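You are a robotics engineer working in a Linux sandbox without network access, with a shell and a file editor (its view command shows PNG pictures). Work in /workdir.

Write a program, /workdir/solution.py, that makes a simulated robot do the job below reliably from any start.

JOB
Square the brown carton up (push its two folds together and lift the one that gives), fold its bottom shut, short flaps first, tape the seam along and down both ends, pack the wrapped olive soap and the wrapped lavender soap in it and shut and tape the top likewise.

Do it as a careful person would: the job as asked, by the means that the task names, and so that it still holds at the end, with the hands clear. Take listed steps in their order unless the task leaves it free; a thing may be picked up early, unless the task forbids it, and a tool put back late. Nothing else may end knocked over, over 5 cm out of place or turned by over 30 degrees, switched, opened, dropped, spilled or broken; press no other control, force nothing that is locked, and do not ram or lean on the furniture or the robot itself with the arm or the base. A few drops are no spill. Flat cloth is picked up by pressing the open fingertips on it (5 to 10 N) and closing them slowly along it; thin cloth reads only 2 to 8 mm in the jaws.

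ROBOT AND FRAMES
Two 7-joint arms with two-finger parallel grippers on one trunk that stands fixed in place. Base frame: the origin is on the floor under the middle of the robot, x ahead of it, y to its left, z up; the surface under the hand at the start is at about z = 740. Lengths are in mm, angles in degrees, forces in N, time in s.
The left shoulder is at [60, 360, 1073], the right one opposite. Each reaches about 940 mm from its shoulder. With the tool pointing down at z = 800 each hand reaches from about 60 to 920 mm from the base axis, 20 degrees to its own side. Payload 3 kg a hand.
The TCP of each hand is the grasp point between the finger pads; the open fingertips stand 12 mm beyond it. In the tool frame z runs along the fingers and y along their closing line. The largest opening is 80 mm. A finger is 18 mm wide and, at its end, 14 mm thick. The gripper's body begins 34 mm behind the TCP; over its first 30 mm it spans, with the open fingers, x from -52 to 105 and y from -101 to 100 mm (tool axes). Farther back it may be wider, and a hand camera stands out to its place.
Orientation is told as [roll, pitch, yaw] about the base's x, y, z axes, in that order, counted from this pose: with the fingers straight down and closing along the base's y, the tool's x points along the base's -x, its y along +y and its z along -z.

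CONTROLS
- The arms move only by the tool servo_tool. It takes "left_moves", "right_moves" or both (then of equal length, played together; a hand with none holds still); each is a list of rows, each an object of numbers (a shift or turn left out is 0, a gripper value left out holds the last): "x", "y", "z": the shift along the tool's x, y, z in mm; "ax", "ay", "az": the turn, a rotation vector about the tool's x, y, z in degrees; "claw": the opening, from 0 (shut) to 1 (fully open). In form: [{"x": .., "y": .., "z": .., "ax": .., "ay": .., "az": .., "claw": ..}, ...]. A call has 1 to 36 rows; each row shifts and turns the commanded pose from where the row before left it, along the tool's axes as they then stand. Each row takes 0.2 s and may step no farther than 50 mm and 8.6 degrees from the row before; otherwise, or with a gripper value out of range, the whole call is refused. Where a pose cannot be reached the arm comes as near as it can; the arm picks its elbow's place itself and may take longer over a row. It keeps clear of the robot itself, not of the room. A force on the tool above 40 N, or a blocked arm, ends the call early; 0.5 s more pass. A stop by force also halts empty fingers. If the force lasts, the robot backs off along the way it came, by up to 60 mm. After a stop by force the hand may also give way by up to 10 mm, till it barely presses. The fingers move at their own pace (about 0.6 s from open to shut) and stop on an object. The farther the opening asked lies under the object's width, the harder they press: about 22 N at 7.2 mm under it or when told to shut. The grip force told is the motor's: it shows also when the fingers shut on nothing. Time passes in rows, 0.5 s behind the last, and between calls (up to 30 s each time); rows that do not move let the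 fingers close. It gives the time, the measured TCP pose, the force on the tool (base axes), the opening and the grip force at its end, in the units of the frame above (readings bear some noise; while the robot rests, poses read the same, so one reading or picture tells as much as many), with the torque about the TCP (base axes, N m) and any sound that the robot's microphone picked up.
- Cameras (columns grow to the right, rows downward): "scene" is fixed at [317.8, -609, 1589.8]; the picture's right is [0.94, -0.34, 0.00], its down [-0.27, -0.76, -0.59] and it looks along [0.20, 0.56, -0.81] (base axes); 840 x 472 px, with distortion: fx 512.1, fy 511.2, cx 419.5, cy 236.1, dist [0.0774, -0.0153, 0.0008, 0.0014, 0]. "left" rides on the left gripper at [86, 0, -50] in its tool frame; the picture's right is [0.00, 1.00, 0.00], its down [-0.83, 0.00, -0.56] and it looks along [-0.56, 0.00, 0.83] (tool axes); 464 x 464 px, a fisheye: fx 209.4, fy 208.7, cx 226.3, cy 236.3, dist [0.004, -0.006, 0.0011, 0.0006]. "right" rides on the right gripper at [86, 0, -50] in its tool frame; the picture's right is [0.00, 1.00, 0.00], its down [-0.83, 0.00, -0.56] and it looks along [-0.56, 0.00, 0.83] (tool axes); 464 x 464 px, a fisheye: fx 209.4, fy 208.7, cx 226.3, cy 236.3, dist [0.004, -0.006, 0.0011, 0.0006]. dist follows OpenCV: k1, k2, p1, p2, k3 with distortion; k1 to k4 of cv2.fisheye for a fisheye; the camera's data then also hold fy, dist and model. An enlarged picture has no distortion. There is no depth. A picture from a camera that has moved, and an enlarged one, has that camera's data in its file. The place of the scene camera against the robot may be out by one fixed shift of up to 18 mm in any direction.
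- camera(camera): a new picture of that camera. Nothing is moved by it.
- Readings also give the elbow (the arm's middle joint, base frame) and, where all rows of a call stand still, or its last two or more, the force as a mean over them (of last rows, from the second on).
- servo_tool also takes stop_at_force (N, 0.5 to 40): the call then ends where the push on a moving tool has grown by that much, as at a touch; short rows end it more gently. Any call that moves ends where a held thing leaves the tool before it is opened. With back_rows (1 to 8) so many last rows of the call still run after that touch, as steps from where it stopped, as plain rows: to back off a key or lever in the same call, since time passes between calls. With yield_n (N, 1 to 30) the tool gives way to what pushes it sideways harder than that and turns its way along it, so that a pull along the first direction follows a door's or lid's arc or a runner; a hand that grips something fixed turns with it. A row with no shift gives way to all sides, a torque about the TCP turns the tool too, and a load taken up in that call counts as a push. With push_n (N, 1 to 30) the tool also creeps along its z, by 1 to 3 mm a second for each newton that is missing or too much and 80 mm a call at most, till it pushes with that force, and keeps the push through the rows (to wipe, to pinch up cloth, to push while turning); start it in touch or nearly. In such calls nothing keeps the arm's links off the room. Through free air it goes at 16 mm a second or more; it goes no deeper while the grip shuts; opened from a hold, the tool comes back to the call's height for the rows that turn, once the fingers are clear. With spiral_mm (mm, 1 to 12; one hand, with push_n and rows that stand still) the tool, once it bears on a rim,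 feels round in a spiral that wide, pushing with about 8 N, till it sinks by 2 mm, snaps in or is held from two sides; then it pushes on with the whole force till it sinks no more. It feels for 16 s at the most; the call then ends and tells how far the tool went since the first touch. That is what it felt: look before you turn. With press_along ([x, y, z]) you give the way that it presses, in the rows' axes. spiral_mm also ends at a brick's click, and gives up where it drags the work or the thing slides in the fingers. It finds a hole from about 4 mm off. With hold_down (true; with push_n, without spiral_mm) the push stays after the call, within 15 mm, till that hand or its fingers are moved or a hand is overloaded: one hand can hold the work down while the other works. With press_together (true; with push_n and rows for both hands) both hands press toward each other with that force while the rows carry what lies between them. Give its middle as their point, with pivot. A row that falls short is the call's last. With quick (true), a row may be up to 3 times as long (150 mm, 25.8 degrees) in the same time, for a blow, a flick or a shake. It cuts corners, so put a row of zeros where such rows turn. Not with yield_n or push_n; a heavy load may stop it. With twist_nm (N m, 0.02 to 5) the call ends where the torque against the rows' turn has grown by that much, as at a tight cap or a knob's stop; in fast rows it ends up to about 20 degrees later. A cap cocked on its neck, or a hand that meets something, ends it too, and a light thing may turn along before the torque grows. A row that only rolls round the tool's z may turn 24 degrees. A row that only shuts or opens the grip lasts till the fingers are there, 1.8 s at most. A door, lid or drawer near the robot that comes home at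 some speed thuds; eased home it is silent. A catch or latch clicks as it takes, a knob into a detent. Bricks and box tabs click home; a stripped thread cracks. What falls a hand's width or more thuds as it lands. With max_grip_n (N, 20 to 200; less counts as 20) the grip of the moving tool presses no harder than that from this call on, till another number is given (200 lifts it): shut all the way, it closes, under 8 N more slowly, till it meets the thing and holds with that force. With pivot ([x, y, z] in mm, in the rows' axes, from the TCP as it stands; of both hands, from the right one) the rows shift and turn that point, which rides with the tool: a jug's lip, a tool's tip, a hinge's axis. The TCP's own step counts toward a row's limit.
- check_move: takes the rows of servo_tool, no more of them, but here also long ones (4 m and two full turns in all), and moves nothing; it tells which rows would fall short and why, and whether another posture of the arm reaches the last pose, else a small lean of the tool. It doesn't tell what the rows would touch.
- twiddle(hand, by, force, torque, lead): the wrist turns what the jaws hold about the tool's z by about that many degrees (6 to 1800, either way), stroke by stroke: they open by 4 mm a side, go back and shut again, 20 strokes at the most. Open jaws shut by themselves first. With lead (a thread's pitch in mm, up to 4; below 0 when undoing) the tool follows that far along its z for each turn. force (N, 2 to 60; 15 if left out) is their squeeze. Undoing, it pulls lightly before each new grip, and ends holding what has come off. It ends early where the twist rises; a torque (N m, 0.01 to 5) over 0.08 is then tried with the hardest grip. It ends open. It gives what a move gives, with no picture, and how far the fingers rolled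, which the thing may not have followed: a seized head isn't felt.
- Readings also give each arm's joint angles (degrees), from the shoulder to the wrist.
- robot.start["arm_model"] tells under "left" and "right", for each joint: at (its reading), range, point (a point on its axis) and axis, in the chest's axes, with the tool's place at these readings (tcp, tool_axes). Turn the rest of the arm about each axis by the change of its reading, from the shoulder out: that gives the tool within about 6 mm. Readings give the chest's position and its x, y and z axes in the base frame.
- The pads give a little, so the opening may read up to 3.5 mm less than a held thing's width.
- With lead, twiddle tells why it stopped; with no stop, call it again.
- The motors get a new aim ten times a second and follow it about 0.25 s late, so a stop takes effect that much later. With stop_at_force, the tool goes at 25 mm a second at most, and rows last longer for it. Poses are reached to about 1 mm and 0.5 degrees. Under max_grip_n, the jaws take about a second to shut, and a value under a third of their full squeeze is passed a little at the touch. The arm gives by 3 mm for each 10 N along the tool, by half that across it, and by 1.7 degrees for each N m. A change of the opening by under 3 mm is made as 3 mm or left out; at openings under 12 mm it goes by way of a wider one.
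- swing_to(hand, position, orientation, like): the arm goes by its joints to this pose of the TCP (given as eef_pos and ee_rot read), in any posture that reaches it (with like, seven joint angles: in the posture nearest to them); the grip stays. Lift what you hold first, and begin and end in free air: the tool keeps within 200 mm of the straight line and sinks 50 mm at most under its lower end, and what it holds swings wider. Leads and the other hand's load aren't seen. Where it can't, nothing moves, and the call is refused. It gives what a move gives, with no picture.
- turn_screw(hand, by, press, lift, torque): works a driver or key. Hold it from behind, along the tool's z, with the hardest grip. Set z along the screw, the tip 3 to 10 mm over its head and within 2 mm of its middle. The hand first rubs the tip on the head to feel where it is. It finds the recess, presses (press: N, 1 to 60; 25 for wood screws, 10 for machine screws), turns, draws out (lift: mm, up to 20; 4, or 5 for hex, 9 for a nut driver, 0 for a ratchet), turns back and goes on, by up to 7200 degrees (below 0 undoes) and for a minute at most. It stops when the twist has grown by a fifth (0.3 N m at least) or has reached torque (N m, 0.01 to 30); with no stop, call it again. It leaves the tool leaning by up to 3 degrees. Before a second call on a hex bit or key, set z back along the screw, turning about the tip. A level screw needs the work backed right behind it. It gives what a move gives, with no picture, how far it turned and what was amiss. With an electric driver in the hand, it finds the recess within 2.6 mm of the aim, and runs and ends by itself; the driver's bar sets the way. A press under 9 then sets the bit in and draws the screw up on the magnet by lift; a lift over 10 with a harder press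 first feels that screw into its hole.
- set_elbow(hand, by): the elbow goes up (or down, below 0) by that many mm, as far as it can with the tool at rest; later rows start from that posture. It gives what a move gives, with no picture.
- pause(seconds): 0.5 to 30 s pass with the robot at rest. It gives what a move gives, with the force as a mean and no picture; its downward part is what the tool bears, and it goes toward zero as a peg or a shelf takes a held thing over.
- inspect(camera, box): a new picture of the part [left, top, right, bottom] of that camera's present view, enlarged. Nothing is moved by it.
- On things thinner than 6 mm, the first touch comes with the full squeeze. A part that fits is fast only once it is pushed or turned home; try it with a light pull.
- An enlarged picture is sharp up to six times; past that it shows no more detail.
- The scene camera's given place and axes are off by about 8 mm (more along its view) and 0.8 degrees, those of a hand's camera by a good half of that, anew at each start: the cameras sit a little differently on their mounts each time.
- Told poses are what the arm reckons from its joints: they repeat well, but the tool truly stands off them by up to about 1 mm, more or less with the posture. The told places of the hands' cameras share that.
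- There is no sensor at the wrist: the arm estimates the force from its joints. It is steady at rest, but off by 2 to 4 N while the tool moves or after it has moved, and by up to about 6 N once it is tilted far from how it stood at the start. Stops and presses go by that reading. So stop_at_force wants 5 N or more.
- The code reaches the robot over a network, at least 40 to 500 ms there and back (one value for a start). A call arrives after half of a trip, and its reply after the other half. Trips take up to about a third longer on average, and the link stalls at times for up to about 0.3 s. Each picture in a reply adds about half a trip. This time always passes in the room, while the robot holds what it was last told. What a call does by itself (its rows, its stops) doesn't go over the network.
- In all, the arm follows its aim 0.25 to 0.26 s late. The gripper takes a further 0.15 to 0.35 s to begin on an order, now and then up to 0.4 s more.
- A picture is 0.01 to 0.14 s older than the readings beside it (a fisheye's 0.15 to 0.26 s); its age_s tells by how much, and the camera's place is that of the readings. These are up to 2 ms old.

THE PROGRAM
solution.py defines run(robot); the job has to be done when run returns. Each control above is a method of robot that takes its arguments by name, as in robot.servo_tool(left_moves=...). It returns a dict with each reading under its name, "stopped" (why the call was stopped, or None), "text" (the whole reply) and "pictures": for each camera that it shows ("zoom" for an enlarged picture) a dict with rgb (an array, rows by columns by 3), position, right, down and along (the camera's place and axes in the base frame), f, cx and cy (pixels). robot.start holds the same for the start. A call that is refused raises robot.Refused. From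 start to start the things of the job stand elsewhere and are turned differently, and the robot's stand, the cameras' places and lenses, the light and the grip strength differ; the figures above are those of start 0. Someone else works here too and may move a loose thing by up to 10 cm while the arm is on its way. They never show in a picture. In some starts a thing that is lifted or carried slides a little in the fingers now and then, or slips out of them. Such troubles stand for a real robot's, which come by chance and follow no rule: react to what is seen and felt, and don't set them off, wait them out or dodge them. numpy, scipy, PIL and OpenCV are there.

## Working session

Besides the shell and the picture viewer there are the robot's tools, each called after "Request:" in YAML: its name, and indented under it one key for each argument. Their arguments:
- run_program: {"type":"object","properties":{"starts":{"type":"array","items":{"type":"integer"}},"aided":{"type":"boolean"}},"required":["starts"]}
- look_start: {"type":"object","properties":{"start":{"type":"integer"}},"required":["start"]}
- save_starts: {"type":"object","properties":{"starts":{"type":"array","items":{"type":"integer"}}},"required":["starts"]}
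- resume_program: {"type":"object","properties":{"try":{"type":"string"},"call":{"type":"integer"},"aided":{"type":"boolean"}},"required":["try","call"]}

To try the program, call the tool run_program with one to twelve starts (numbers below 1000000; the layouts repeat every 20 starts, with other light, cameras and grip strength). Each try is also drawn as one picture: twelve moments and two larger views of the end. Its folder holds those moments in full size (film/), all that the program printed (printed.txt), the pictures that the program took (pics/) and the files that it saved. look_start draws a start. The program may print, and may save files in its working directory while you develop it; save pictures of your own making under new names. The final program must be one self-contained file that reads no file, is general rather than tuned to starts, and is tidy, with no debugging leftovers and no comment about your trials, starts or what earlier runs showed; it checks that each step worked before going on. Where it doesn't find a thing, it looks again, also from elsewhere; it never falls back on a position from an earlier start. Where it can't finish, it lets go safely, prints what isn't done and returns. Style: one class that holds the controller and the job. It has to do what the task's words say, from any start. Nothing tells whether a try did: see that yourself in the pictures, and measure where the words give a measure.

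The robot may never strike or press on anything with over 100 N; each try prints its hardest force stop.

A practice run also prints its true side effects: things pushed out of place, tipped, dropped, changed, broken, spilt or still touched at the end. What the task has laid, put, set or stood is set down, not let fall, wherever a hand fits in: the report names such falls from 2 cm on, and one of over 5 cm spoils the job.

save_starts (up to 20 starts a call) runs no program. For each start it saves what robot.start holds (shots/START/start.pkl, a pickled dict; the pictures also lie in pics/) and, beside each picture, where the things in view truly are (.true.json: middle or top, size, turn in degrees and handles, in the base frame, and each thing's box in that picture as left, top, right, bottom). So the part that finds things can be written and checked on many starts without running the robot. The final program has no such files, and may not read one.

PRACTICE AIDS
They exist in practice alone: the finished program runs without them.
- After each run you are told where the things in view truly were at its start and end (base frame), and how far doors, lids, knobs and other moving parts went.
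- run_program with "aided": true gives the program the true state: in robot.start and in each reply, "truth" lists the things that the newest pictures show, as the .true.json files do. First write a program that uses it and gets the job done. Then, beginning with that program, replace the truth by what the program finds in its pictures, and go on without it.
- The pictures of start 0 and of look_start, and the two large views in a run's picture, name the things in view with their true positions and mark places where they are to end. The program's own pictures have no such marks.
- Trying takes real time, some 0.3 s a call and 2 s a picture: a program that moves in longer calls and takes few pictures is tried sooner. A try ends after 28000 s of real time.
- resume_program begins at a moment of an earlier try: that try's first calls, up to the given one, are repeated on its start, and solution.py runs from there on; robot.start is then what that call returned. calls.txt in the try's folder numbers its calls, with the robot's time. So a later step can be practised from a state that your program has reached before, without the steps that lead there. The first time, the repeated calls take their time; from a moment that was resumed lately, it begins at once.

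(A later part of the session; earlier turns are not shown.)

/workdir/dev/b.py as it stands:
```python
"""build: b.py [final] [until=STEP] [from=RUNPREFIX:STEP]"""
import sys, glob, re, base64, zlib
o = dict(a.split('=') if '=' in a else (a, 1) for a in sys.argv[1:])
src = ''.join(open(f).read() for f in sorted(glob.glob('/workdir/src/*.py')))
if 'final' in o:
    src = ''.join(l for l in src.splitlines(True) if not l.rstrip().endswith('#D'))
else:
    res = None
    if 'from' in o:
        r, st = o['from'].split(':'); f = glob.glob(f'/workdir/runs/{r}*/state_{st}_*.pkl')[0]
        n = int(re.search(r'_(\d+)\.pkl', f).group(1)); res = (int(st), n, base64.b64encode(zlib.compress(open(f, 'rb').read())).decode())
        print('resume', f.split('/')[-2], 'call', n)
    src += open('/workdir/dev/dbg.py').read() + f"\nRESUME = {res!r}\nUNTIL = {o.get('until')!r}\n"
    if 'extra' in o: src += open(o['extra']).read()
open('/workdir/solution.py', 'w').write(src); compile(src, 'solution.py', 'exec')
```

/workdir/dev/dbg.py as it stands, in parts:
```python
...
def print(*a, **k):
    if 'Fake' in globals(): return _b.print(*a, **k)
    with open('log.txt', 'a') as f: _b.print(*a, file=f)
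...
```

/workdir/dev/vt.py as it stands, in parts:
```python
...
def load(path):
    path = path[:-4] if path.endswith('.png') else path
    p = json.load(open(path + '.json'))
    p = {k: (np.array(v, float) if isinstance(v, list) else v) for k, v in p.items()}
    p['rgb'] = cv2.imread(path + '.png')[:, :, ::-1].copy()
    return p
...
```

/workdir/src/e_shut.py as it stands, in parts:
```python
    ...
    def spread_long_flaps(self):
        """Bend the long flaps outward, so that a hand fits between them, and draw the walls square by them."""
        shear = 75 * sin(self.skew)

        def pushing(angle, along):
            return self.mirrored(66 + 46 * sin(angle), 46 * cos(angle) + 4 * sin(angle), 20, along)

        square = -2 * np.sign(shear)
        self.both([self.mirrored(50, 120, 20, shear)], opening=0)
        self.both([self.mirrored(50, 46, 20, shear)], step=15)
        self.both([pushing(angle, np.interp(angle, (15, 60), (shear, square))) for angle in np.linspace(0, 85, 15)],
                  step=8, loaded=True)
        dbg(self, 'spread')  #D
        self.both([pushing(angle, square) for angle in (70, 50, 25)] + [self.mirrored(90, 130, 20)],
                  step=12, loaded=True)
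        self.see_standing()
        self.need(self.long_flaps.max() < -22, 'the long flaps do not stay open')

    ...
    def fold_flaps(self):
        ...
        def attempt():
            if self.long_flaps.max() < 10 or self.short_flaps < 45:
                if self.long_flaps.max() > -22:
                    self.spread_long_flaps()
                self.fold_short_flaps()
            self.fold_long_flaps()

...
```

View /workdir/tmp/a.jpg

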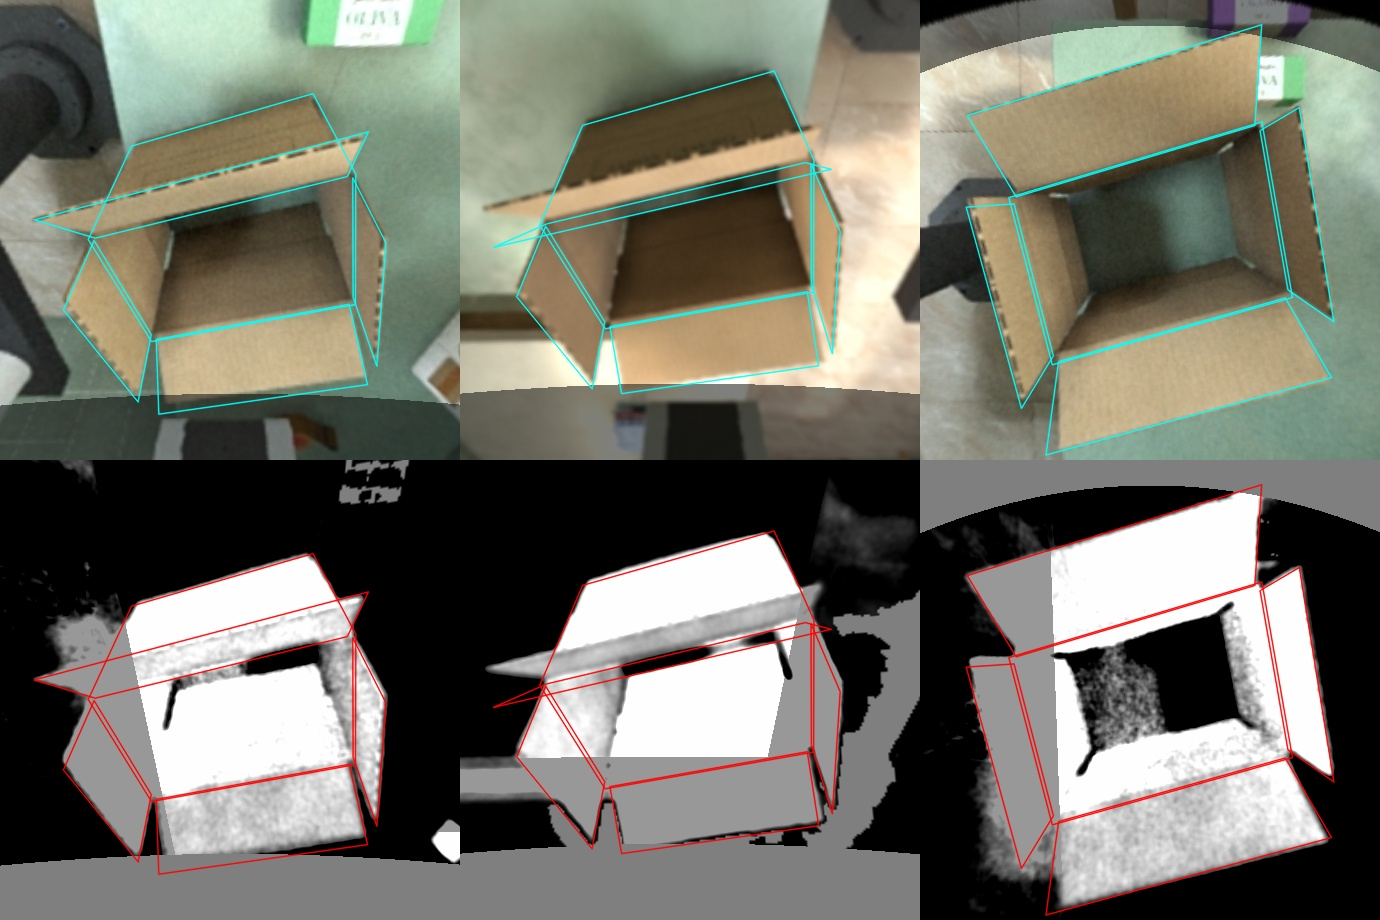

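```bash
cd /workdir && sed -i 's/long_flaps.max() < -22/long_flaps.max() < -17/; s/long_flaps.max() > -22/long_flaps.max() > -17/' src/*.py && grep -n -- "-17" src/e_shut.py; python3 - <<'E'
import pickle,numpy as np
np.set_printoptions(precision=0,suppress=True,linewidth=200)
for run in ('081_start144','081_start151'):
    T={int(l.split()[0]):float(l.split()[1]) for l in open(f'/workdir/runs/{run}/calls.txt') if l[0].isdigit()}
    for k,v in pickle.load(open(f'/workdir/tmp/reg/new_{run}.pkl','rb')).items(): print(run[-3:],k,T[k],v[0],v[1],round(v[2],2))
E
head -c 600 runs/081_start151/calls.txt; grep -v -E "^[0-9]+ +[0-9.]+ +[a-z_]+$" runs/081_start151/calls.txt runs/081_start144/calls.txt runs/081_start158/calls.txt | cut -c1-200 | head -30; sed -n '/    def move(/,/    def rows(/p' solution.py
```

```text
136:        self.need(self.long_flaps.max() < -17, 'the long flaps do not stay open')
192:                if self.long_flaps.max() > -17:
144 102 190.8 917.0 [551.  87.   0. -25. -37.  90.   5.] 0.72
144 116 214.3 917.0 [542. 116.   7.   6.  -2.   0.  18.] 0.89
144 128 235.0 917.0 [543. 119.  11. -40. -40.   0.   0.] 0.85
144 141 262.3 917.0 [542. 118.  12. -40. -39.  90.   1.] 0.92
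144 152 287.9 917.0 [551.  78.  13.  20.  47.  90.   2.] 0.92
144 161 298.7 917.0 [549.  78.  13.  21.  47.  90.   2.] 0.92
144 173 324.5 917.0 [549.  78.  13.  53.  55.  90.   2.] 0.88
144 225 452.5 917.0 [553.  75.  14.  77.  76.  90.   2.] 0.9
144 245 496.4 843.0 [563. 113.   7.   2.   1.   0.  -3.] 0.93
144 267 532.9 843.0 [563. 114.   6.   2.   0.   0.  -4.] 0.93
144 281 554.3 843.0 [563. 114.   6.   3.  -0.   0.  -4.] 0.93
144 293 575.0 843.0 [564. 115.   5. -40. -39.   0.  -2.] 0.93
144 312 604.7 843.0 [564. 114.   5. -41. -38.   0.  -2.] 0.93
144 340 646.1 843.0 [564. 114.   5. -41. -38.   0.  -2.] 0.93
144 365 689.5 843.0 [564. 115.   5. -40. -38.   0.  -3.] 0.88
144 390 731.7 843.0 [564. 115.   5. -40. -39.   0.  -2.] 0.85
144 403 759.2 843.0 [564. 114.   5. -41. -36.  90.  -1.] 0.87
144 414 784.4 843.0 [564. 115.   5.  47.  47.  90.  -4.] 0.92
144 445 844.9 843.0 [565. 115.   5.  54.  62.  90.  -5.] 0.88
144 501 982.1 843.0 [565. 115.   5.  54.  54.  90.  -5.] 0.93
144 554 1112.7 843.0 [568. 116.   5.  76.  77.  90.  -4.] 0.95
151 100 187.3 917.0 [585.  88.   1. -28. -36.  90.   3.] 0.75
151 114 211.9 917.0 [584. 109.   7.  -1.   0.   0.  15.] 0.89
151 126 233.3 917.0 [584. 108.   9. -42. -39.   0.   0.] 0.85
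151 139 262.5 917.0 [581. 107.  10. -42. -38.  90.   2.] 0.93
151 150 287.4 917.0 [582. 108.  10.  44.  45.  90.   3.] 0.94
151 202 420.6 917.0 [584. 107.  11.  69.  73.  90.   3.] 0.95
151 222 468.0 843.0 [603. 110.   7.   0.   1.   0.  -2.] 0.94
151 247 515.1 843.0 [603. 109.   7.  -1.   1.   0.  -2.] 0.94
151 258 531.9 843.0 [603. 110.   7.  -0.   1.   0.  -2.] 0.95
151 270 555.3 843.0 [603. 108.   6. -41. -39.   0.  -2.] 0.95
151 295 602.5 843.0 [603. 108.   7. -42. -39.   0.  -2.] 0.9
151 320 646.6 843.0 [603. 108.   6. -41. -39.   0.  -2.] 0.87
151 330 664.9 843.0 [603. 108.   6. -42. -39.   0.  -2.] 0.87
151 343 695.3 843.0 [602. 108.   6. -41. -38.  90.  -2.] 0.87
151 354 720.4 843.0 [602. 108.   6.  44.  44.  90.  -4.] 0.94
151 405 849.3 843.0 [605. 108.   6.  75.  74.  90.  -3.] 0.96
1 1.3 s servo_tool
2 3.6 s servo_tool
3 4.9 s pause
4 5.1 s camera
5 5.5 s camera
6 8.5 s servo_tool
7 9.8 s pause
8 10.0 s camera
9 10.4 s camera
10 13.1 s servo_tool
11 14.4 s pause
12 14.7 s camera
13 15.1 s camera
14 23.7 s swing_to
15 24.9 s pause
16 25.2 s camera
17 28.0 s swing_to
18 29.8 s servo_tool
19 32.0 s servo_tool
20 33.8 s servo_tool
21 35.4 s servo_tool
22 36.4 s servo_tool
23 39.2 s servo_tool
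24 40.6 s servo_tool
25 42.1 s servo_tool
26 43.9 s servo_tool
27 46.0 s servo_tool
28 47.6 s swing_to
29 48.9 s pause
30 49.1 s camera
31 52.6 s swing_to
32 53.8 s pause
33 54.0 s cameruns/081_start151/calls.txt:1 1.3 s servo_tool
runs/081_start151/calls.txt:2 3.6 s servo_tool
runs/081_start151/calls.txt:3 4.9 s pause
runs/081_start151/calls.txt:4 5.1 s camera
runs/081_start151/calls.txt:5 5.5 s camera
runs/081_start151/calls.txt:6 8.5 s servo_tool
runs/081_start151/calls.txt:7 9.8 s pause
runs/081_start151/calls.txt:8 10.0 s camera
runs/081_start151/calls.txt:9 10.4 s camera
runs/081_start151/calls.txt:10 13.1 s servo_tool
runs/081_start151/calls.txt:11 14.4 s pause
runs/081_start151/calls.txt:12 14.7 s camera
runs/081_start151/calls.txt:13 15.1 s camera
runs/081_start151/calls.txt:14 23.7 s swing_to
runs/081_start151/calls.txt:15 24.9 s pause
runs/081_start151/calls.txt:16 25.2 s camera
runs/081_start151/calls.txt:17 28.0 s swing_to
runs/081_start151/calls.txt:18 29.8 s servo_tool
runs/081_start151/calls.txt:19 32.0 s servo_tool
runs/081_start151/calls.txt:20 33.8 s servo_tool
runs/081_start151/calls.txt:21 35.4 s servo_tool
runs/081_start151/calls.txt:22 36.4 s servo_tool
runs/081_start151/calls.txt:23 39.2 s servo_tool
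runs/081_start151/calls.txt:24 40.6 s servo_tool
runs/081_start151/calls.txt:25 42.1 s servo_tool
runs/081_start151/calls.txt:26 43.9 s servo_tool
runs/081_start151/calls.txt:27 46.0 s servo_tool
runs/081_start151/calls.txt:28 47.6 s swing_to
runs/081_start151/calls.txt:29 48.9 s pause
runs/081_start151/calls.txt:30 49.1 s camera
    def move(self, left=None, right=None, step=35, loaded=False, opening=None, again=True, **options):
        """Take one hand or both through lists of poses; tells whether they got through unstopped.

        The arms give under load, so a loaded move goes on from the last aim and not from the measured pose.
        A jolt may trip the force limit, so after such a stop the rest of the way is tried once more, slowly.
        """
        ways = {hand: way for hand, way in (('left', left), ('right', right)) if way}
        if not loaded:
            self.aim.update({hand: self.pose(hand) for hand in ways})
        tracks = {hand: [self.aim[hand]] for hand in ways}
        for goals in zip(*ways.values()):
            legs = [(track, *track[-1], *goal) for track, goal in zip(tracks.values(), goals)]
            count = max(math.ceil(max(np.linalg.norm(q - p) / step, angle_between(a, b) / 7, 1))
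                        for _, p, a, q, b in legs)
            for track, p, a, q, b in legs:
                turn = Rotation.from_matrix(a.T @ b).as_rotvec()
                track += [(p + (q - p) * k / count, a @ Rotation.from_rotvec(turn * k / count).as_matrix())
                          for k in range(1, count + 1)]
        for first in range(0, len(next(iter(tracks.values()))) - 1, 36):
            parts = {hand: track[first:first + 37] for hand, track in tracks.items()}
            moves = {hand + '_moves': self.rows(part, opening) for hand, part in parts.items()}
            reply = self.call('servo_tool', **moves, **options)
            if reply['stopped'] or 'out of reach' in reply['text']:
                self.aim.update({hand: self.pose(hand) for hand in ways})
                jolt = re.search(r'row (\d+).*passed its limit', reply['stopped'] or '')
                if not jolt or not again or 'stop_at_force' in options:
                    return False
                rest = {hand: track[first + int(jolt[1]) - 1:] for hand, track in tracks.items()}
                return self.move(**rest, step=min(step, 6), opening=opening, again=False, **options)
            self.aim.update({hand: part[-1] for hand, part in parts.items()})
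        return True

    @staticmethod
    def rows(track, opening):
```

```bash
cd /workdir && python3 dev/b.py final && diff tmp/final_081.py solution.py; grep -n -E 'dbg|TRUTH|#D' solution.py; awk 'length>120' solution.py; python3 -m py_compile solution.py && echo ok; cp solution.py tmp/final_082.py; rm -rf tmp/src_082; cp -r src tmp/src_082
```

```text
273c273
<         self.table_colour = {}
---
>         self.table_colour = {hand: np.zeros(2, np.float32) for hand in HANDS}
409,414d408
<         if hand not in self.table_colour:
<             middle = chroma[40:280, 80:390].reshape(-1, 2)
<             colour = np.median(middle[middle[:, 0] < -0.06], axis=0)
<             for _ in range(4):
<                 colour = np.median(middle[np.linalg.norm(middle - colour, axis=1) < 0.1], axis=0)
<             self.table_colour[hand] = colour
467a462,473
>     def balance(self, views):
>         """Find how each camera shows the table top, the greenest large thing ahead, and count colours from that."""
>         ahead = map_points(TABLE)[(MAP_X > 450) & (MAP_X < 800)][:, np.abs(MAP_Y + 50) < 400]
>         for hand in HANDS:
>             samples = [sample(view, ahead, 'chroma') for view in views if view['hand'] == hand]
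>             seen = np.vstack([chroma[shown] for chroma, shown in samples])
>             colour = np.median(seen[seen[:, 0] < np.percentile(seen[:, 0], 40)], axis=0)
>             for _ in range(4):
>                 colour = np.median(seen[np.linalg.norm(seen - colour, axis=1) < 0.1], axis=0)
>             self.table_colour[hand] = colour
>         return [dict(view, chroma=view['chroma'] - self.table_colour[view['hand']]) for view in views]
> 
621c627
<         views = self.calibrate(views + self.overview(3))[2:]
---
>         views = self.balance(self.calibrate(views + self.overview(3))[2:])
1053c1059
<         self.need(self.long_flaps.max() < -22, 'the long flaps do not stay open')
---
>         self.need(self.long_flaps.max() < -17, 'the long flaps do not stay open')
1105c1111
<                 if self.long_flaps.max() > -22:
---
>                 if self.long_flaps.max() > -17:
ok
```

Request:
run_program:
  starts: [150,152,153,154,155,156,157,159,160,161,170,178]

```text
start 150: the program ran to its end; ended at 795 s after 407 calls; force stops 0; side effects: none; picture: runs/082_start150/film.png
truly, at the start (base frame, mm): brown carton middle [629.0, -208.0, 742.0], turned -24.0 degrees; wrapped olive soap middle [597.0, 107.0, 760.0], turned -73.0 degrees; brown carton inside top [611.0, -249.0, 818.0], turned -24.0 degrees; wrapped lavender soap middle [708.0, 37.0, 760.0], turned -80.0 degrees; brown carton left bottom flap middle [562.0, -272.0, 748.0], turned to 0.0 degrees (shut 90.0, open 0.0); brown carton front bottom flap middle [593.0, -290.0, 742.0], turned to 0.0 degrees (shut 90.0, open 0.0); brown carton left wall middle [597.0, -194.0, 748.0], turned to 2.0 degrees (shut 90.0, open 0.0); brown carton back bottom flap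 middle [730.0, -350.0, 751.0], turned to 0.0 degrees (shut 90.0, open 0.0); brown carton left top flap middle [631.0, -117.0, 748.0], turned to 0.0 degrees (shut 90.0, open 0.0); brown carton front top flap middle [665.0, -127.0, 742.0], turned to 0.0 degrees (shut 90.0, open 0.0); brown carton back wall middle [766.0, -269.0, 751.0], turned to 178.0 degrees (shut 90.0, open 0.0); brown carton back top flap middle [802.0, -188.0, 751.0], turned to 0.0 degrees (shut 90.0, open 0.0); brown carton right top flap middle [833.0, -206.0, 744.0], turned to -0.0 degrees (shut 90.0, open 0.0); red tape gun middle [689.0, -636.0, 769.0], turned 10.0 degrees; folded blue t-shirt middle [666.0, 910.0, 791.0], turned -90.0 degrees
truly, at the end (base frame, mm): brown carton middle [582.0, 38.0, 792.0], turned -174.0 degrees; brown carton right top flap middle [498.0, 107.0, 839.0], turned to 90.0 degrees (shut 90.0, open 0.0); brown carton left top flap middle [645.0, 121.0, 839.0], turned to 90.0 degrees (shut 90.0, open 0.0); brown carton front top flap middle [577.0, 75.0, 843.0], turned to 90.3 degrees (shut 90.0, open 0.0); brown carton right wall middle [460.0, 102.0, 792.0], turned to 88.4 degrees (shut 90.0, open 0.0); brown carton back top flap middle [565.0, 152.0, 843.0], turned to 90.3 degrees (shut 90.0, open 0.0); brown carton left wall middle [683.0, 126.0, 792.0], turned to 88.4 degrees (shut 90.0, open 0.0); brown carton back wall middle [561.0, 190.0, 792.0], turned to 91.6 degrees (shut 90.0, open 0.0)
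truly, parts that move: brown carton left bottom flap turns from 90 (shut) to 0 (open) degrees: 0 at the start, 0 to 162.3 on the way, 89.7 at the end; brown carton front bottom flap turns from 90 (shut) to 0 (open) degrees: 0 at the start, -81.7 to 90.3 on the way, 90 at the end; brown carton left wall turns from 90 (shut) to 0 (open) degrees: 2 at the start, 2 to 135 on the way, 88.4 at the end; brown carton back bottom flap turns from 90 (shut) to 0 (open) degrees: 0 at the start, -81.3 to 90.3 on the way, 90 at the end; brown carton left top flap turns from 90 (shut) to 0 (open) degrees: 0 at the start, 0 to 167.7 on the way, 90 at the end; brown carton front top flap turns from 90 (shut) to 0 (open) degrees: 0 at the start, -79.4 to 90.3 on the way, 90.3 at the end; brown carton back wall turns from 90 (shut) to 0 (open) degrees: 178 at the start, 45 to 178 on the way, 91.6 at the end; brown carton back top flap turns from 90 (shut) to 0 (open) degrees: 0 at the start, -81.4 to 90.3 on the way, 90.3 at the end
The carton is packed and taped shut.

start 152: the program ran to its end; ended at 839 s after 445 calls; force stops 0; side effects: none; picture: runs/082_start152/film.png
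truly, at the start (base frame, mm): brown carton middle [481.0, -221.0, 742.0], turned -87.0 degrees; wrapped olive soap middle [437.0, -49.0, 760.0], turned -1.0 degrees; brown carton inside top [437.0, -223.0, 818.0], turned -87.0 degrees; wrapped lavender soap middle [634.0, 20.0, 760.0], turned 136.0 degrees; brown carton back wall middle [490.0, -370.0, 751.0], turned to 178.0 degrees (shut 90.0, open 0.0); brown carton back top flap middle [579.0, -365.0, 751.0], turned to 0.0 degrees (shut 90.0, open 0.0); brown carton right wall middle [493.0, -406.0, 744.0], turned to 2.0 degrees (shut 90.0, open 0.0); brown carton right top flap middle [577.0, -400.0, 744.0], turned to -0.0 degrees (shut 90.0, open 0.0); brown carton back bottom flap middle [402.0, -376.0, 751.0], turned to 0.0 degrees (shut 90.0, open 0.0); brown carton right bottom flap middle [408.0, -410.0, 744.0], turned to -0.0 degrees (shut 90.0, open 0.0); red tape gun middle [589.0, -586.0, 769.0], turned 10.0 degrees; brown carton front top flap middle [570.0, -215.0, 742.0], turned to 0.0 degrees (shut 90.0, open 0.0); brown carton left wall middle [479.0, -186.0, 748.0], turned to 2.0 degrees (shut 90.0, open 0.0); brown carton left top flap middle [564.0, -180.0, 748.0], turned to 0.0 degrees (shut 90.0, open 0.0); brown carton front bottom flap middle [393.0, -226.0, 742.0], turned to 0.0 degrees (shut 90.0, open 0.0); brown carton left bottom flap middle [395.0, -191.0, 748.0], turned to 0.0 degrees (shut 90.0, open 0.0)
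truly, at the end (base frame, mm): brown carton middle [575.0, 27.0, 792.0], turned -173.0 degrees; brown carton left top flap middle [639.0, 111.0, 839.0], turned to 90.0 degrees (shut 90.0, open 0.0); brown carton right top flap middle [492.0, 96.0, 839.0], turned to 90.0 degrees (shut 90.0, open 0.0); brown carton back top flap middle [559.0, 142.0, 843.0], turned to 90.3 degrees (shut 90.0, open 0.0); brown carton front top flap middle [571.0, 65.0, 843.0], turned to 90.3 degrees (shut 90.0, open 0.0); brown carton left wall middle [676.0, 116.0, 792.0], turned to 88.8 degrees (shut 90.0, open 0.0); brown carton right wall middle [454.0, 91.0, 792.0], turned to 88.8 degrees (shut 90.0, open 0.0); brown carton back wall middle [555.0, 180.0, 792.0], turned to 91.2 degrees (shut 90.0, open 0.0)
truly, parts that move: brown carton back wall turns from 90 (shut) to 0 (open) degrees: 178 at the start, 45.1 to 178 on the way, 91.2 at the end; brown carton back top flap turns from 90 (shut) to 0 (open) degrees: 0 at the start, -82.5 to 90.3 on the way, 90.3 at the end; brown carton right wall turns from 90 (shut) to 0 (open) degrees: 2 at the start, 2 to 134.9 on the way, 88.8 at the end; brown carton right top flap turns from 90 (shut) to 0 (open) degrees: -0 at the start, -0 to 164.1 on the way, 90 at the end; brown carton back bottom flap turns from 90 (shut) to 0 (open) degrees: 0 at the start, -81.7 to 90.3 on the way, 90 at the end; brown carton right bottom flap turns from 90 (shut) to 0 (open) degrees: -0 at the start, -0 to 168.9 on the way, 89.7 at the end; brown carton front top flap turns from 90 (shut) to 0 (open) degrees: 0 at the start, -80.3 to 90.3 on the way, 90.3 at the end; brown carton left wall turns from 90 (shut) to 0 (open) degrees: 2 at the start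, 2 to 134.9 on the way, 88.8 at the end
Trying again, as the long flaps do not fold in.
The carton is packed and taped shut.

start 153: the program ran to its end; ended at 1062 s after 453 calls; force stops 1, the hardest at 40 N; side effects: none; picture: runs/082_start153/film.png
truly, at the start (base frame, mm): brown carton middle [653.0, -86.0, 742.0], turned -80.0 degrees; wrapped olive soap middle [493.0, 187.0, 760.0], turned -162.0 degrees; brown carton inside top [609.0, -94.0, 818.0], turned -80.0 degrees; wrapped lavender soap middle [734.0, 190.0, 760.0], turned 34.0 degrees; brown carton back bottom flap middle [591.0, -249.0, 751.0], turned to 0.0 degrees (shut 90.0, open 0.0); brown carton back wall middle [679.0, -233.0, 751.0], turned to 178.0 degrees (shut 90.0, open 0.0); brown carton back top flap middle [766.0, -218.0, 751.0], turned to 0.0 degrees (shut 90.0, open 0.0); red tape gun middle [639.0, -486.0, 769.0], turned 10.0 degrees; brown carton front bottom flap middle [565.0, -101.0, 742.0], turned to 0.0 degrees (shut 90.0, open 0.0); brown carton left bottom flap middle [563.0, -66.0, 748.0], turned to 0.0 degrees (shut 90.0, open 0.0); brown carton left wall middle [646.0, -51.0, 748.0], turned to 2.0 degrees (shut 90.0, open 0.0); brown carton front top flap middle [740.0, -70.0, 742.0], turned to 0.0 degrees (shut 90.0, open 0.0); brown carton left top flap middle [730.0, -37.0, 748.0], turned to 0.0 degrees (shut 90.0, open 0.0)
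truly, at the end (base frame, mm): brown carton middle [574.0, 35.0, 792.0], turned -174.0 degrees; brown carton right top flap middle [490.0, 105.0, 839.0], turned to 90.0 degrees (shut 90.0, open 0.0); brown carton left top flap middle [636.0, 117.0, 839.0], turned to 90.0 degrees (shut 90.0, open 0.0); brown carton front top flap middle [570.0, 73.0, 843.0], turned to 90.3 degrees (shut 90.0, open 0.0); brown carton right wall middle [452.0, 100.0, 792.0], turned to 87.4 degrees (shut 90.0, open 0.0); brown carton back top flap middle [556.0, 149.0, 843.0], turned to 90.3 degrees (shut 90.0, open 0.0); brown carton left wall middle [674.0, 123.0, 792.0], turned to 87.4 degrees (shut 90.0, open 0.0); brown carton back wall middle [552.0, 187.0, 792.0], turned to 92.6 degrees (shut 90.0, open 0.0)
truly, parts that move: brown carton back bottom flap turns from 90 (shut) to 0 (open) degrees: 0 at the start, -82.2 to 90.3 on the way, 90 at the end; brown carton back wall turns from 90 (shut) to 0 (open) degrees: 178 at the start, 45.2 to 178 on the way, 92.6 at the end; brown carton back top flap turns from 90 (shut) to 0 (open) degrees: 0 at the start, -83.5 to 90.3 on the way, 90.3 at the end; brown carton front bottom flap turns from 90 (shut) to 0 (open) degrees: 0 at the start, -82 to 90.3 on the way, 90 at the end; brown carton left bottom flap turns from 90 (shut) to 0 (open) degrees: 0 at the start, 0 to 161.3 on the way, 89.7 at the end; brown carton left wall turns from 90 (shut) to 0 (open) degrees: 2 at the start, 2 to 134.8 on the way, 87.4 at the end; brown carton front top flap turns from 90 (shut) to 0 (open) degrees: 0 at the start, -81.7 to 90.3 on the way, 90.3 at the end; brown carton left top flap turns from 90 (shut) to 0 (open) degrees: 0 at the start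, 0 to 167.4 on the way, 90 at the end
Trying again, as the gun has slid in the fingers.
The carton is packed and taped shut.

start 154: the program ran to its end; ended at 749 s after 392 calls; force stops 1, the hardest at 40 N; side effects: none; picture: runs/082_start154/film.png
truly, at the start (base frame, mm): brown carton middle [490.0, -112.0, 742.0], turned -99.0 degrees; wrapped olive soap middle [357.0, 185.0, 760.0], turned 167.0 degrees; brown carton inside top [446.0, -105.0, 818.0], turned -99.0 degrees; wrapped lavender soap middle [477.0, 142.0, 760.0], turned -80.0 degrees; brown carton back top flap middle [554.0, -275.0, 751.0], turned to 0.0 degrees (shut 90.0, open 0.0); brown carton back wall middle [466.0, -260.0, 751.0], turned to 178.0 degrees (shut 90.0, open 0.0); brown carton front top flap middle [577.0, -127.0, 742.0], turned to 0.0 degrees (shut 90.0, open 0.0); brown carton left top flap middle [579.0, -91.0, 748.0], turned to 0.0 degrees (shut 90.0, open 0.0); brown carton left wall middle [495.0, -78.0, 748.0], turned to 2.0 degrees (shut 90.0, open 0.0); leaflet middle [746.0, -70.0, 873.0], turned -100.0 degrees; brown carton back bottom flap middle [378.0, -246.0, 751.0], turned to 0.0 degrees (shut 90.0, open 0.0); brown carton front bottom flap middle [402.0, -98.0, 742.0], turned to 0.0 degrees (shut 90.0, open 0.0); brown carton left bottom flap middle [412.0, -64.0, 748.0], turned to 0.0 degrees (shut 90.0, open 0.0); red tape gun middle [489.0, -536.0, 769.0], turned 10.0 degrees
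truly, at the end (base frame, mm): brown carton middle [469.0, 124.0, 792.0], turned -170.0 degrees; brown carton left top flap middle [525.0, 211.0, 839.0], turned to 90.0 degrees (shut 90.0, open 0.0); brown carton right top flap middle [380.0, 187.0, 839.0], turned to 90.0 degrees (shut 90.0, open 0.0); brown carton back top flap middle [443.0, 237.0, 843.0], turned to 90.3 degrees (shut 90.0, open 0.0); brown carton front top flap middle [462.0, 162.0, 843.0], turned to 90.3 degrees (shut 90.0, open 0.0); brown carton left wall middle [562.0, 220.0, 792.0], turned to 88.0 degrees (shut 90.0, open 0.0); brown carton right wall middle [342.0, 179.0, 792.0], turned to 88.0 degrees (shut 90.0, open 0.0); brown carton back wall middle [436.0, 274.0, 792.0], turned to 92.0 degrees (shut 90.0, open 0.0); brown carton back bottom flap middle [443.0, 237.0, 742.0], turned to 90.0 degrees (shut 90.0, open 0.0)
truly, parts that move: brown carton back top flap turns from 90 (shut) to 0 (open) degrees: 0 at the start, -82.7 to 90.3 on the way, 90.3 at the end; brown carton back wall turns from 90 (shut) to 0 (open) degrees: 178 at the start, 45 to 178 on the way, 92 at the end; brown carton front top flap turns from 90 (shut) to 0 (open) degrees: 0 at the start, -81.9 to 90.3 on the way, 90.3 at the end; brown carton left top flap turns from 90 (shut) to 0 (open) degrees: 0 at the start, 0 to 166.3 on the way, 90 at the end; brown carton left wall turns from 90 (shut) to 0 (open) degrees: 2 at the start, 2 to 135 on the way, 88 at the end; brown carton back bottom flap turns from 90 (shut) to 0 (open) degrees: 0 at the start, -82.6 to 90.3 on the way, 90 at the end; brown carton front bottom flap turns from 90 (shut) to 0 (open) degrees: 0 at the start, -82.3 to 90.3 on the way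, 90 at the end; brown carton left bottom flap turns from 90 (shut) to 0 (open) degrees: 0 at the start, 0 to 167.9 on the way, 89.7 at the end
The carton is packed and taped shut.

start 155: the program ran to its end; ended at 822 s after 402 calls; force stops 0; side effects: none; picture: runs/082_start155/film.png
truly, at the start (base frame, mm): brown carton middle [484.0, -238.0, 742.0], turned -100.0 degrees; wrapped olive soap middle [453.0, 1.0, 760.0], turned 64.0 degrees; brown carton inside top [440.0, -230.0, 818.0], turned -100.0 degrees; wrapped lavender soap middle [626.0, 79.0, 760.0], turned 110.0 degrees; brown carton back top flap middle [544.0, -402.0, 751.0], turned to 0.0 degrees (shut 90.0, open 0.0); brown carton back wall middle [457.0, -386.0, 751.0], turned to 178.0 degrees (shut 90.0, open 0.0); red tape gun middle [589.0, -586.0, 769.0], turned 10.0 degrees; brown carton back bottom flap middle [370.0, -370.0, 751.0], turned to 0.0 degrees (shut 90.0, open 0.0); leaflet middle [856.0, -129.0, 873.0], turned -84.0 degrees; brown carton front top flap middle [572.0, -255.0, 742.0], turned to 0.0 degrees (shut 90.0, open 0.0); brown carton left top flap middle [574.0, -219.0, 748.0], turned to 0.0 degrees (shut 90.0, open 0.0); brown carton left wall middle [491.0, -204.0, 748.0], turned to 2.0 degrees (shut 90.0, open 0.0); brown carton front bottom flap middle [397.0, -222.0, 742.0], turned to 0.0 degrees (shut 90.0, open 0.0); brown carton left bottom flap middle [407.0, -188.0, 748.0], turned to 0.0 degrees (shut 90.0, open 0.0)
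truly, at the end (base frame, mm): brown carton middle [537.0, 54.0, 792.0], turned -172.0 degrees; brown carton left top flap middle [597.0, 139.0, 839.0], turned to 90.0 degrees (shut 90.0, open 0.0); brown carton right top flap middle [451.0, 121.0, 839.0], turned to 90.0 degrees (shut 90.0, open 0.0); brown carton back top flap middle [516.0, 168.0, 843.0], turned to 90.3 degrees (shut 90.0, open 0.0); brown carton left wall middle [635.0, 145.0, 792.0], turned to 87.8 degrees (shut 90.0, open 0.0); brown carton front top flap middle [532.0, 92.0, 843.0], turned to 90.3 degrees (shut 90.0, open 0.0); brown carton right wall middle [413.0, 115.0, 792.0], turned to 87.8 degrees (shut 90.0, open 0.0); brown carton back wall middle [511.0, 206.0, 792.0], turned to 92.2 degrees (shut 90.0, open 0.0)
truly, parts that move: brown carton back top flap turns from 90 (shut) to 0 (open) degrees: 0 at the start, -83 to 90.3 on the way, 90.3 at the end; brown carton back wall turns from 90 (shut) to 0 (open) degrees: 178 at the start, 45.2 to 178 on the way, 92.2 at the end; brown carton back bottom flap turns from 90 (shut) to 0 (open) degrees: 0 at the start, -81 to 90.3 on the way, 90 at the end; brown carton front top flap turns from 90 (shut) to 0 (open) degrees: 0 at the start, -82.6 to 90.3 on the way, 90.3 at the end; brown carton left top flap turns from 90 (shut) to 0 (open) degrees: 0 at the start, 0 to 166.1 on the way, 90 at the end; brown carton left wall turns from 90 (shut) to 0 (open) degrees: 2 at the start, 2 to 134.8 on the way, 87.8 at the end; brown carton front bottom flap turns from 90 (shut) to 0 (open) degrees: 0 at the start, -81 to 90.3 on the way, 90 at the end; brown carton left bottom flap turns from 90 (shut) to 0 (open) degrees: 0 at the start,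 0 to 165.8 on the way, 89.7 at the end
The carton is packed and taped shut.

start 156: the program ran to its end; ended at 736 s after 379 calls; force stops 0; side effects: none; picture: runs/082_start156/film.png
truly, at the start (base frame, mm): brown carton middle [588.0, -148.0, 742.0], turned -34.0 degrees; wrapped olive soap middle [490.0, 58.0, 760.0], turned 132.0 degrees; brown carton inside top [563.0, -185.0, 818.0], turned -34.0 degrees; wrapped lavender soap middle [744.0, 211.0, 760.0], turned 32.0 degrees; brown carton back bottom flap middle [662.0, -306.0, 751.0], turned to 0.0 degrees (shut 90.0, open 0.0); brown carton back wall middle [712.0, -233.0, 751.0], turned to 178.0 degrees (shut 90.0, open 0.0); brown carton front bottom flap middle [538.0, -222.0, 742.0], turned to 0.0 degrees (shut 90.0, open 0.0); brown carton left bottom flap middle [511.0, -199.0, 748.0], turned to 0.0 degrees (shut 90.0, open 0.0); red tape gun middle [639.0, -536.0, 769.0], turned 10.0 degrees; brown carton left wall middle [559.0, -129.0, 748.0], turned to 2.0 degrees (shut 90.0, open 0.0); brown carton back top flap middle [762.0, -159.0, 751.0], turned to 0.0 degrees (shut 90.0, open 0.0); brown carton front top flap middle [638.0, -75.0, 742.0], turned to 0.0 degrees (shut 90.0, open 0.0); brown carton left top flap middle [606.0, -58.0, 748.0], turned to 0.0 degrees (shut 90.0, open 0.0)
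truly, at the end (base frame, mm): brown carton middle [571.0, 33.0, 792.0], turned -174.0 degrees; brown carton right top flap middle [488.0, 103.0, 839.0], turned to 90.0 degrees (shut 90.0, open 0.0); brown carton left top flap middle [635.0, 116.0, 839.0], turned to 90.0 degrees (shut 90.0, open 0.0); brown carton front top flap middle [567.0, 71.0, 843.0], turned to 90.3 degrees (shut 90.0, open 0.0); brown carton right wall middle [450.0, 99.0, 792.0], turned to 88.3 degrees (shut 90.0, open 0.0); brown carton back top flap middle [555.0, 148.0, 843.0], turned to 90.3 degrees (shut 90.0, open 0.0); brown carton left wall middle [672.0, 120.0, 792.0], turned to 88.3 degrees (shut 90.0, open 0.0); brown carton back wall middle [552.0, 186.0, 792.0], turned to 91.7 degrees (shut 90.0, open 0.0)
truly, parts that move: brown carton back bottom flap turns from 90 (shut) to 0 (open) degrees: 0 at the start, -81.6 to 90.3 on the way, 90 at the end; brown carton back wall turns from 90 (shut) to 0 (open) degrees: 178 at the start, 45 to 178 on the way, 91.7 at the end; brown carton front bottom flap turns from 90 (shut) to 0 (open) degrees: 0 at the start, -82.6 to 90.3 on the way, 90 at the end; brown carton left bottom flap turns from 90 (shut) to 0 (open) degrees: 0 at the start, 0 to 169.1 on the way, 89.7 at the end; brown carton left wall turns from 90 (shut) to 0 (open) degrees: 2 at the start, 2 to 135 on the way, 88.3 at the end; brown carton back top flap turns from 90 (shut) to 0 (open) degrees: 0 at the start, -82.4 to 90.3 on the way, 90.3 at the end; brown carton front top flap turns from 90 (shut) to 0 (open) degrees: 0 at the start, -81.8 to 90.3 on the way, 90.3 at the end; brown carton left top flap turns from 90 (shut) to 0 (open) degrees: 0 at the start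, 0 to 164.8 on the way, 90 at the end
The carton is packed and taped shut.

start 157: the program ran to its end; ended at 1098 s after 519 calls; force stops 0; side effects: none; picture: runs/082_start157/film.png
truly, at the start (base frame, mm): brown carton middle [496.0, -128.0, 742.0], turned -87.0 degrees; wrapped olive soap middle [491.0, 109.0, 760.0], turned 112.0 degrees; brown carton inside top [452.0, -131.0, 818.0], turned -87.0 degrees; wrapped lavender soap middle [618.0, 106.0, 760.0], turned -31.0 degrees; brown carton back wall middle [505.0, -278.0, 751.0], turned to 178.0 degrees (shut 90.0, open 0.0); brown carton back bottom flap middle [416.0, -283.0, 751.0], turned to 0.0 degrees (shut 90.0, open 0.0); brown carton back top flap middle [593.0, -273.0, 751.0], turned to 0.0 degrees (shut 90.0, open 0.0); brown carton front bottom flap middle [408.0, -133.0, 742.0], turned to 0.0 degrees (shut 90.0, open 0.0); brown carton left wall middle [495.0, -93.0, 748.0], turned to 2.0 degrees (shut 90.0, open 0.0); brown carton front top flap middle [585.0, -124.0, 742.0], turned to 0.0 degrees (shut 90.0, open 0.0); brown carton left bottom flap middle [410.0, -98.0, 748.0], turned to 0.0 degrees (shut 90.0, open 0.0); brown carton left top flap middle [579.0, -89.0, 748.0], turned to 0.0 degrees (shut 90.0, open 0.0); red tape gun middle [589.0, -536.0, 769.0], turned 10.0 degrees; leaflet middle [872.0, -126.0, 873.0], turned -109.0 degrees
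truly, at the end (base frame, mm): brown carton middle [570.0, 31.0, 792.0], turned -174.0 degrees; brown carton left top flap middle [634.0, 115.0, 839.0], turned to 90.0 degrees (shut 90.0, open 0.0); brown carton right top flap middle [488.0, 100.0, 839.0], turned to 90.0 degrees (shut 90.0, open 0.0); brown carton back top flap middle [556.0, 146.0, 843.0], turned to 90.3 degrees (shut 90.0, open 0.0); brown carton front top flap middle [566.0, 69.0, 843.0], turned to 90.3 degrees (shut 90.0, open 0.0); brown carton left wall middle [672.0, 120.0, 792.0], turned to 89.1 degrees (shut 90.0, open 0.0); brown carton right wall middle [450.0, 95.0, 792.0], turned to 89.1 degrees (shut 90.0, open 0.0); brown carton back wall middle [551.0, 184.0, 792.0], turned to 90.9 degrees (shut 90.0, open 0.0); brown carton back bottom flap middle [556.0, 146.0, 742.0], turned to 90.0 degrees (shut 90.0, open 0.0)
truly, parts that move: brown carton back wall turns from 90 (shut) to 0 (open) degrees: 178 at the start, 45 to 178 on the way, 90.9 at the end; brown carton back bottom flap turns from 90 (shut) to 0 (open) degrees: 0 at the start, -81.4 to 90.3 on the way, 90 at the end; brown carton back top flap turns from 90 (shut) to 0 (open) degrees: 0 at the start, -82.6 to 90.3 on the way, 90.3 at the end; brown carton front bottom flap turns from 90 (shut) to 0 (open) degrees: 0 at the start, -80.1 to 90.3 on the way, 90 at the end; brown carton left wall turns from 90 (shut) to 0 (open) degrees: 2 at the start, 2 to 135 on the way, 89.1 at the end; brown carton front top flap turns from 90 (shut) to 0 (open) degrees: 0 at the start, -79.5 to 90.3 on the way, 90.3 at the end; brown carton left bottom flap turns from 90 (shut) to 0 (open) degrees: 0 at the start, 0 to 166.6 on the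 way, 89.7 at the end; brown carton left top flap turns from 90 (shut) to 0 (open) degrees: 0 at the start, 0 to 165.8 on the way, 90 at the end
Trying again, as the fingers do not get to the fallen gun.
Trying again, as the fingers do not get to the fallen gun.
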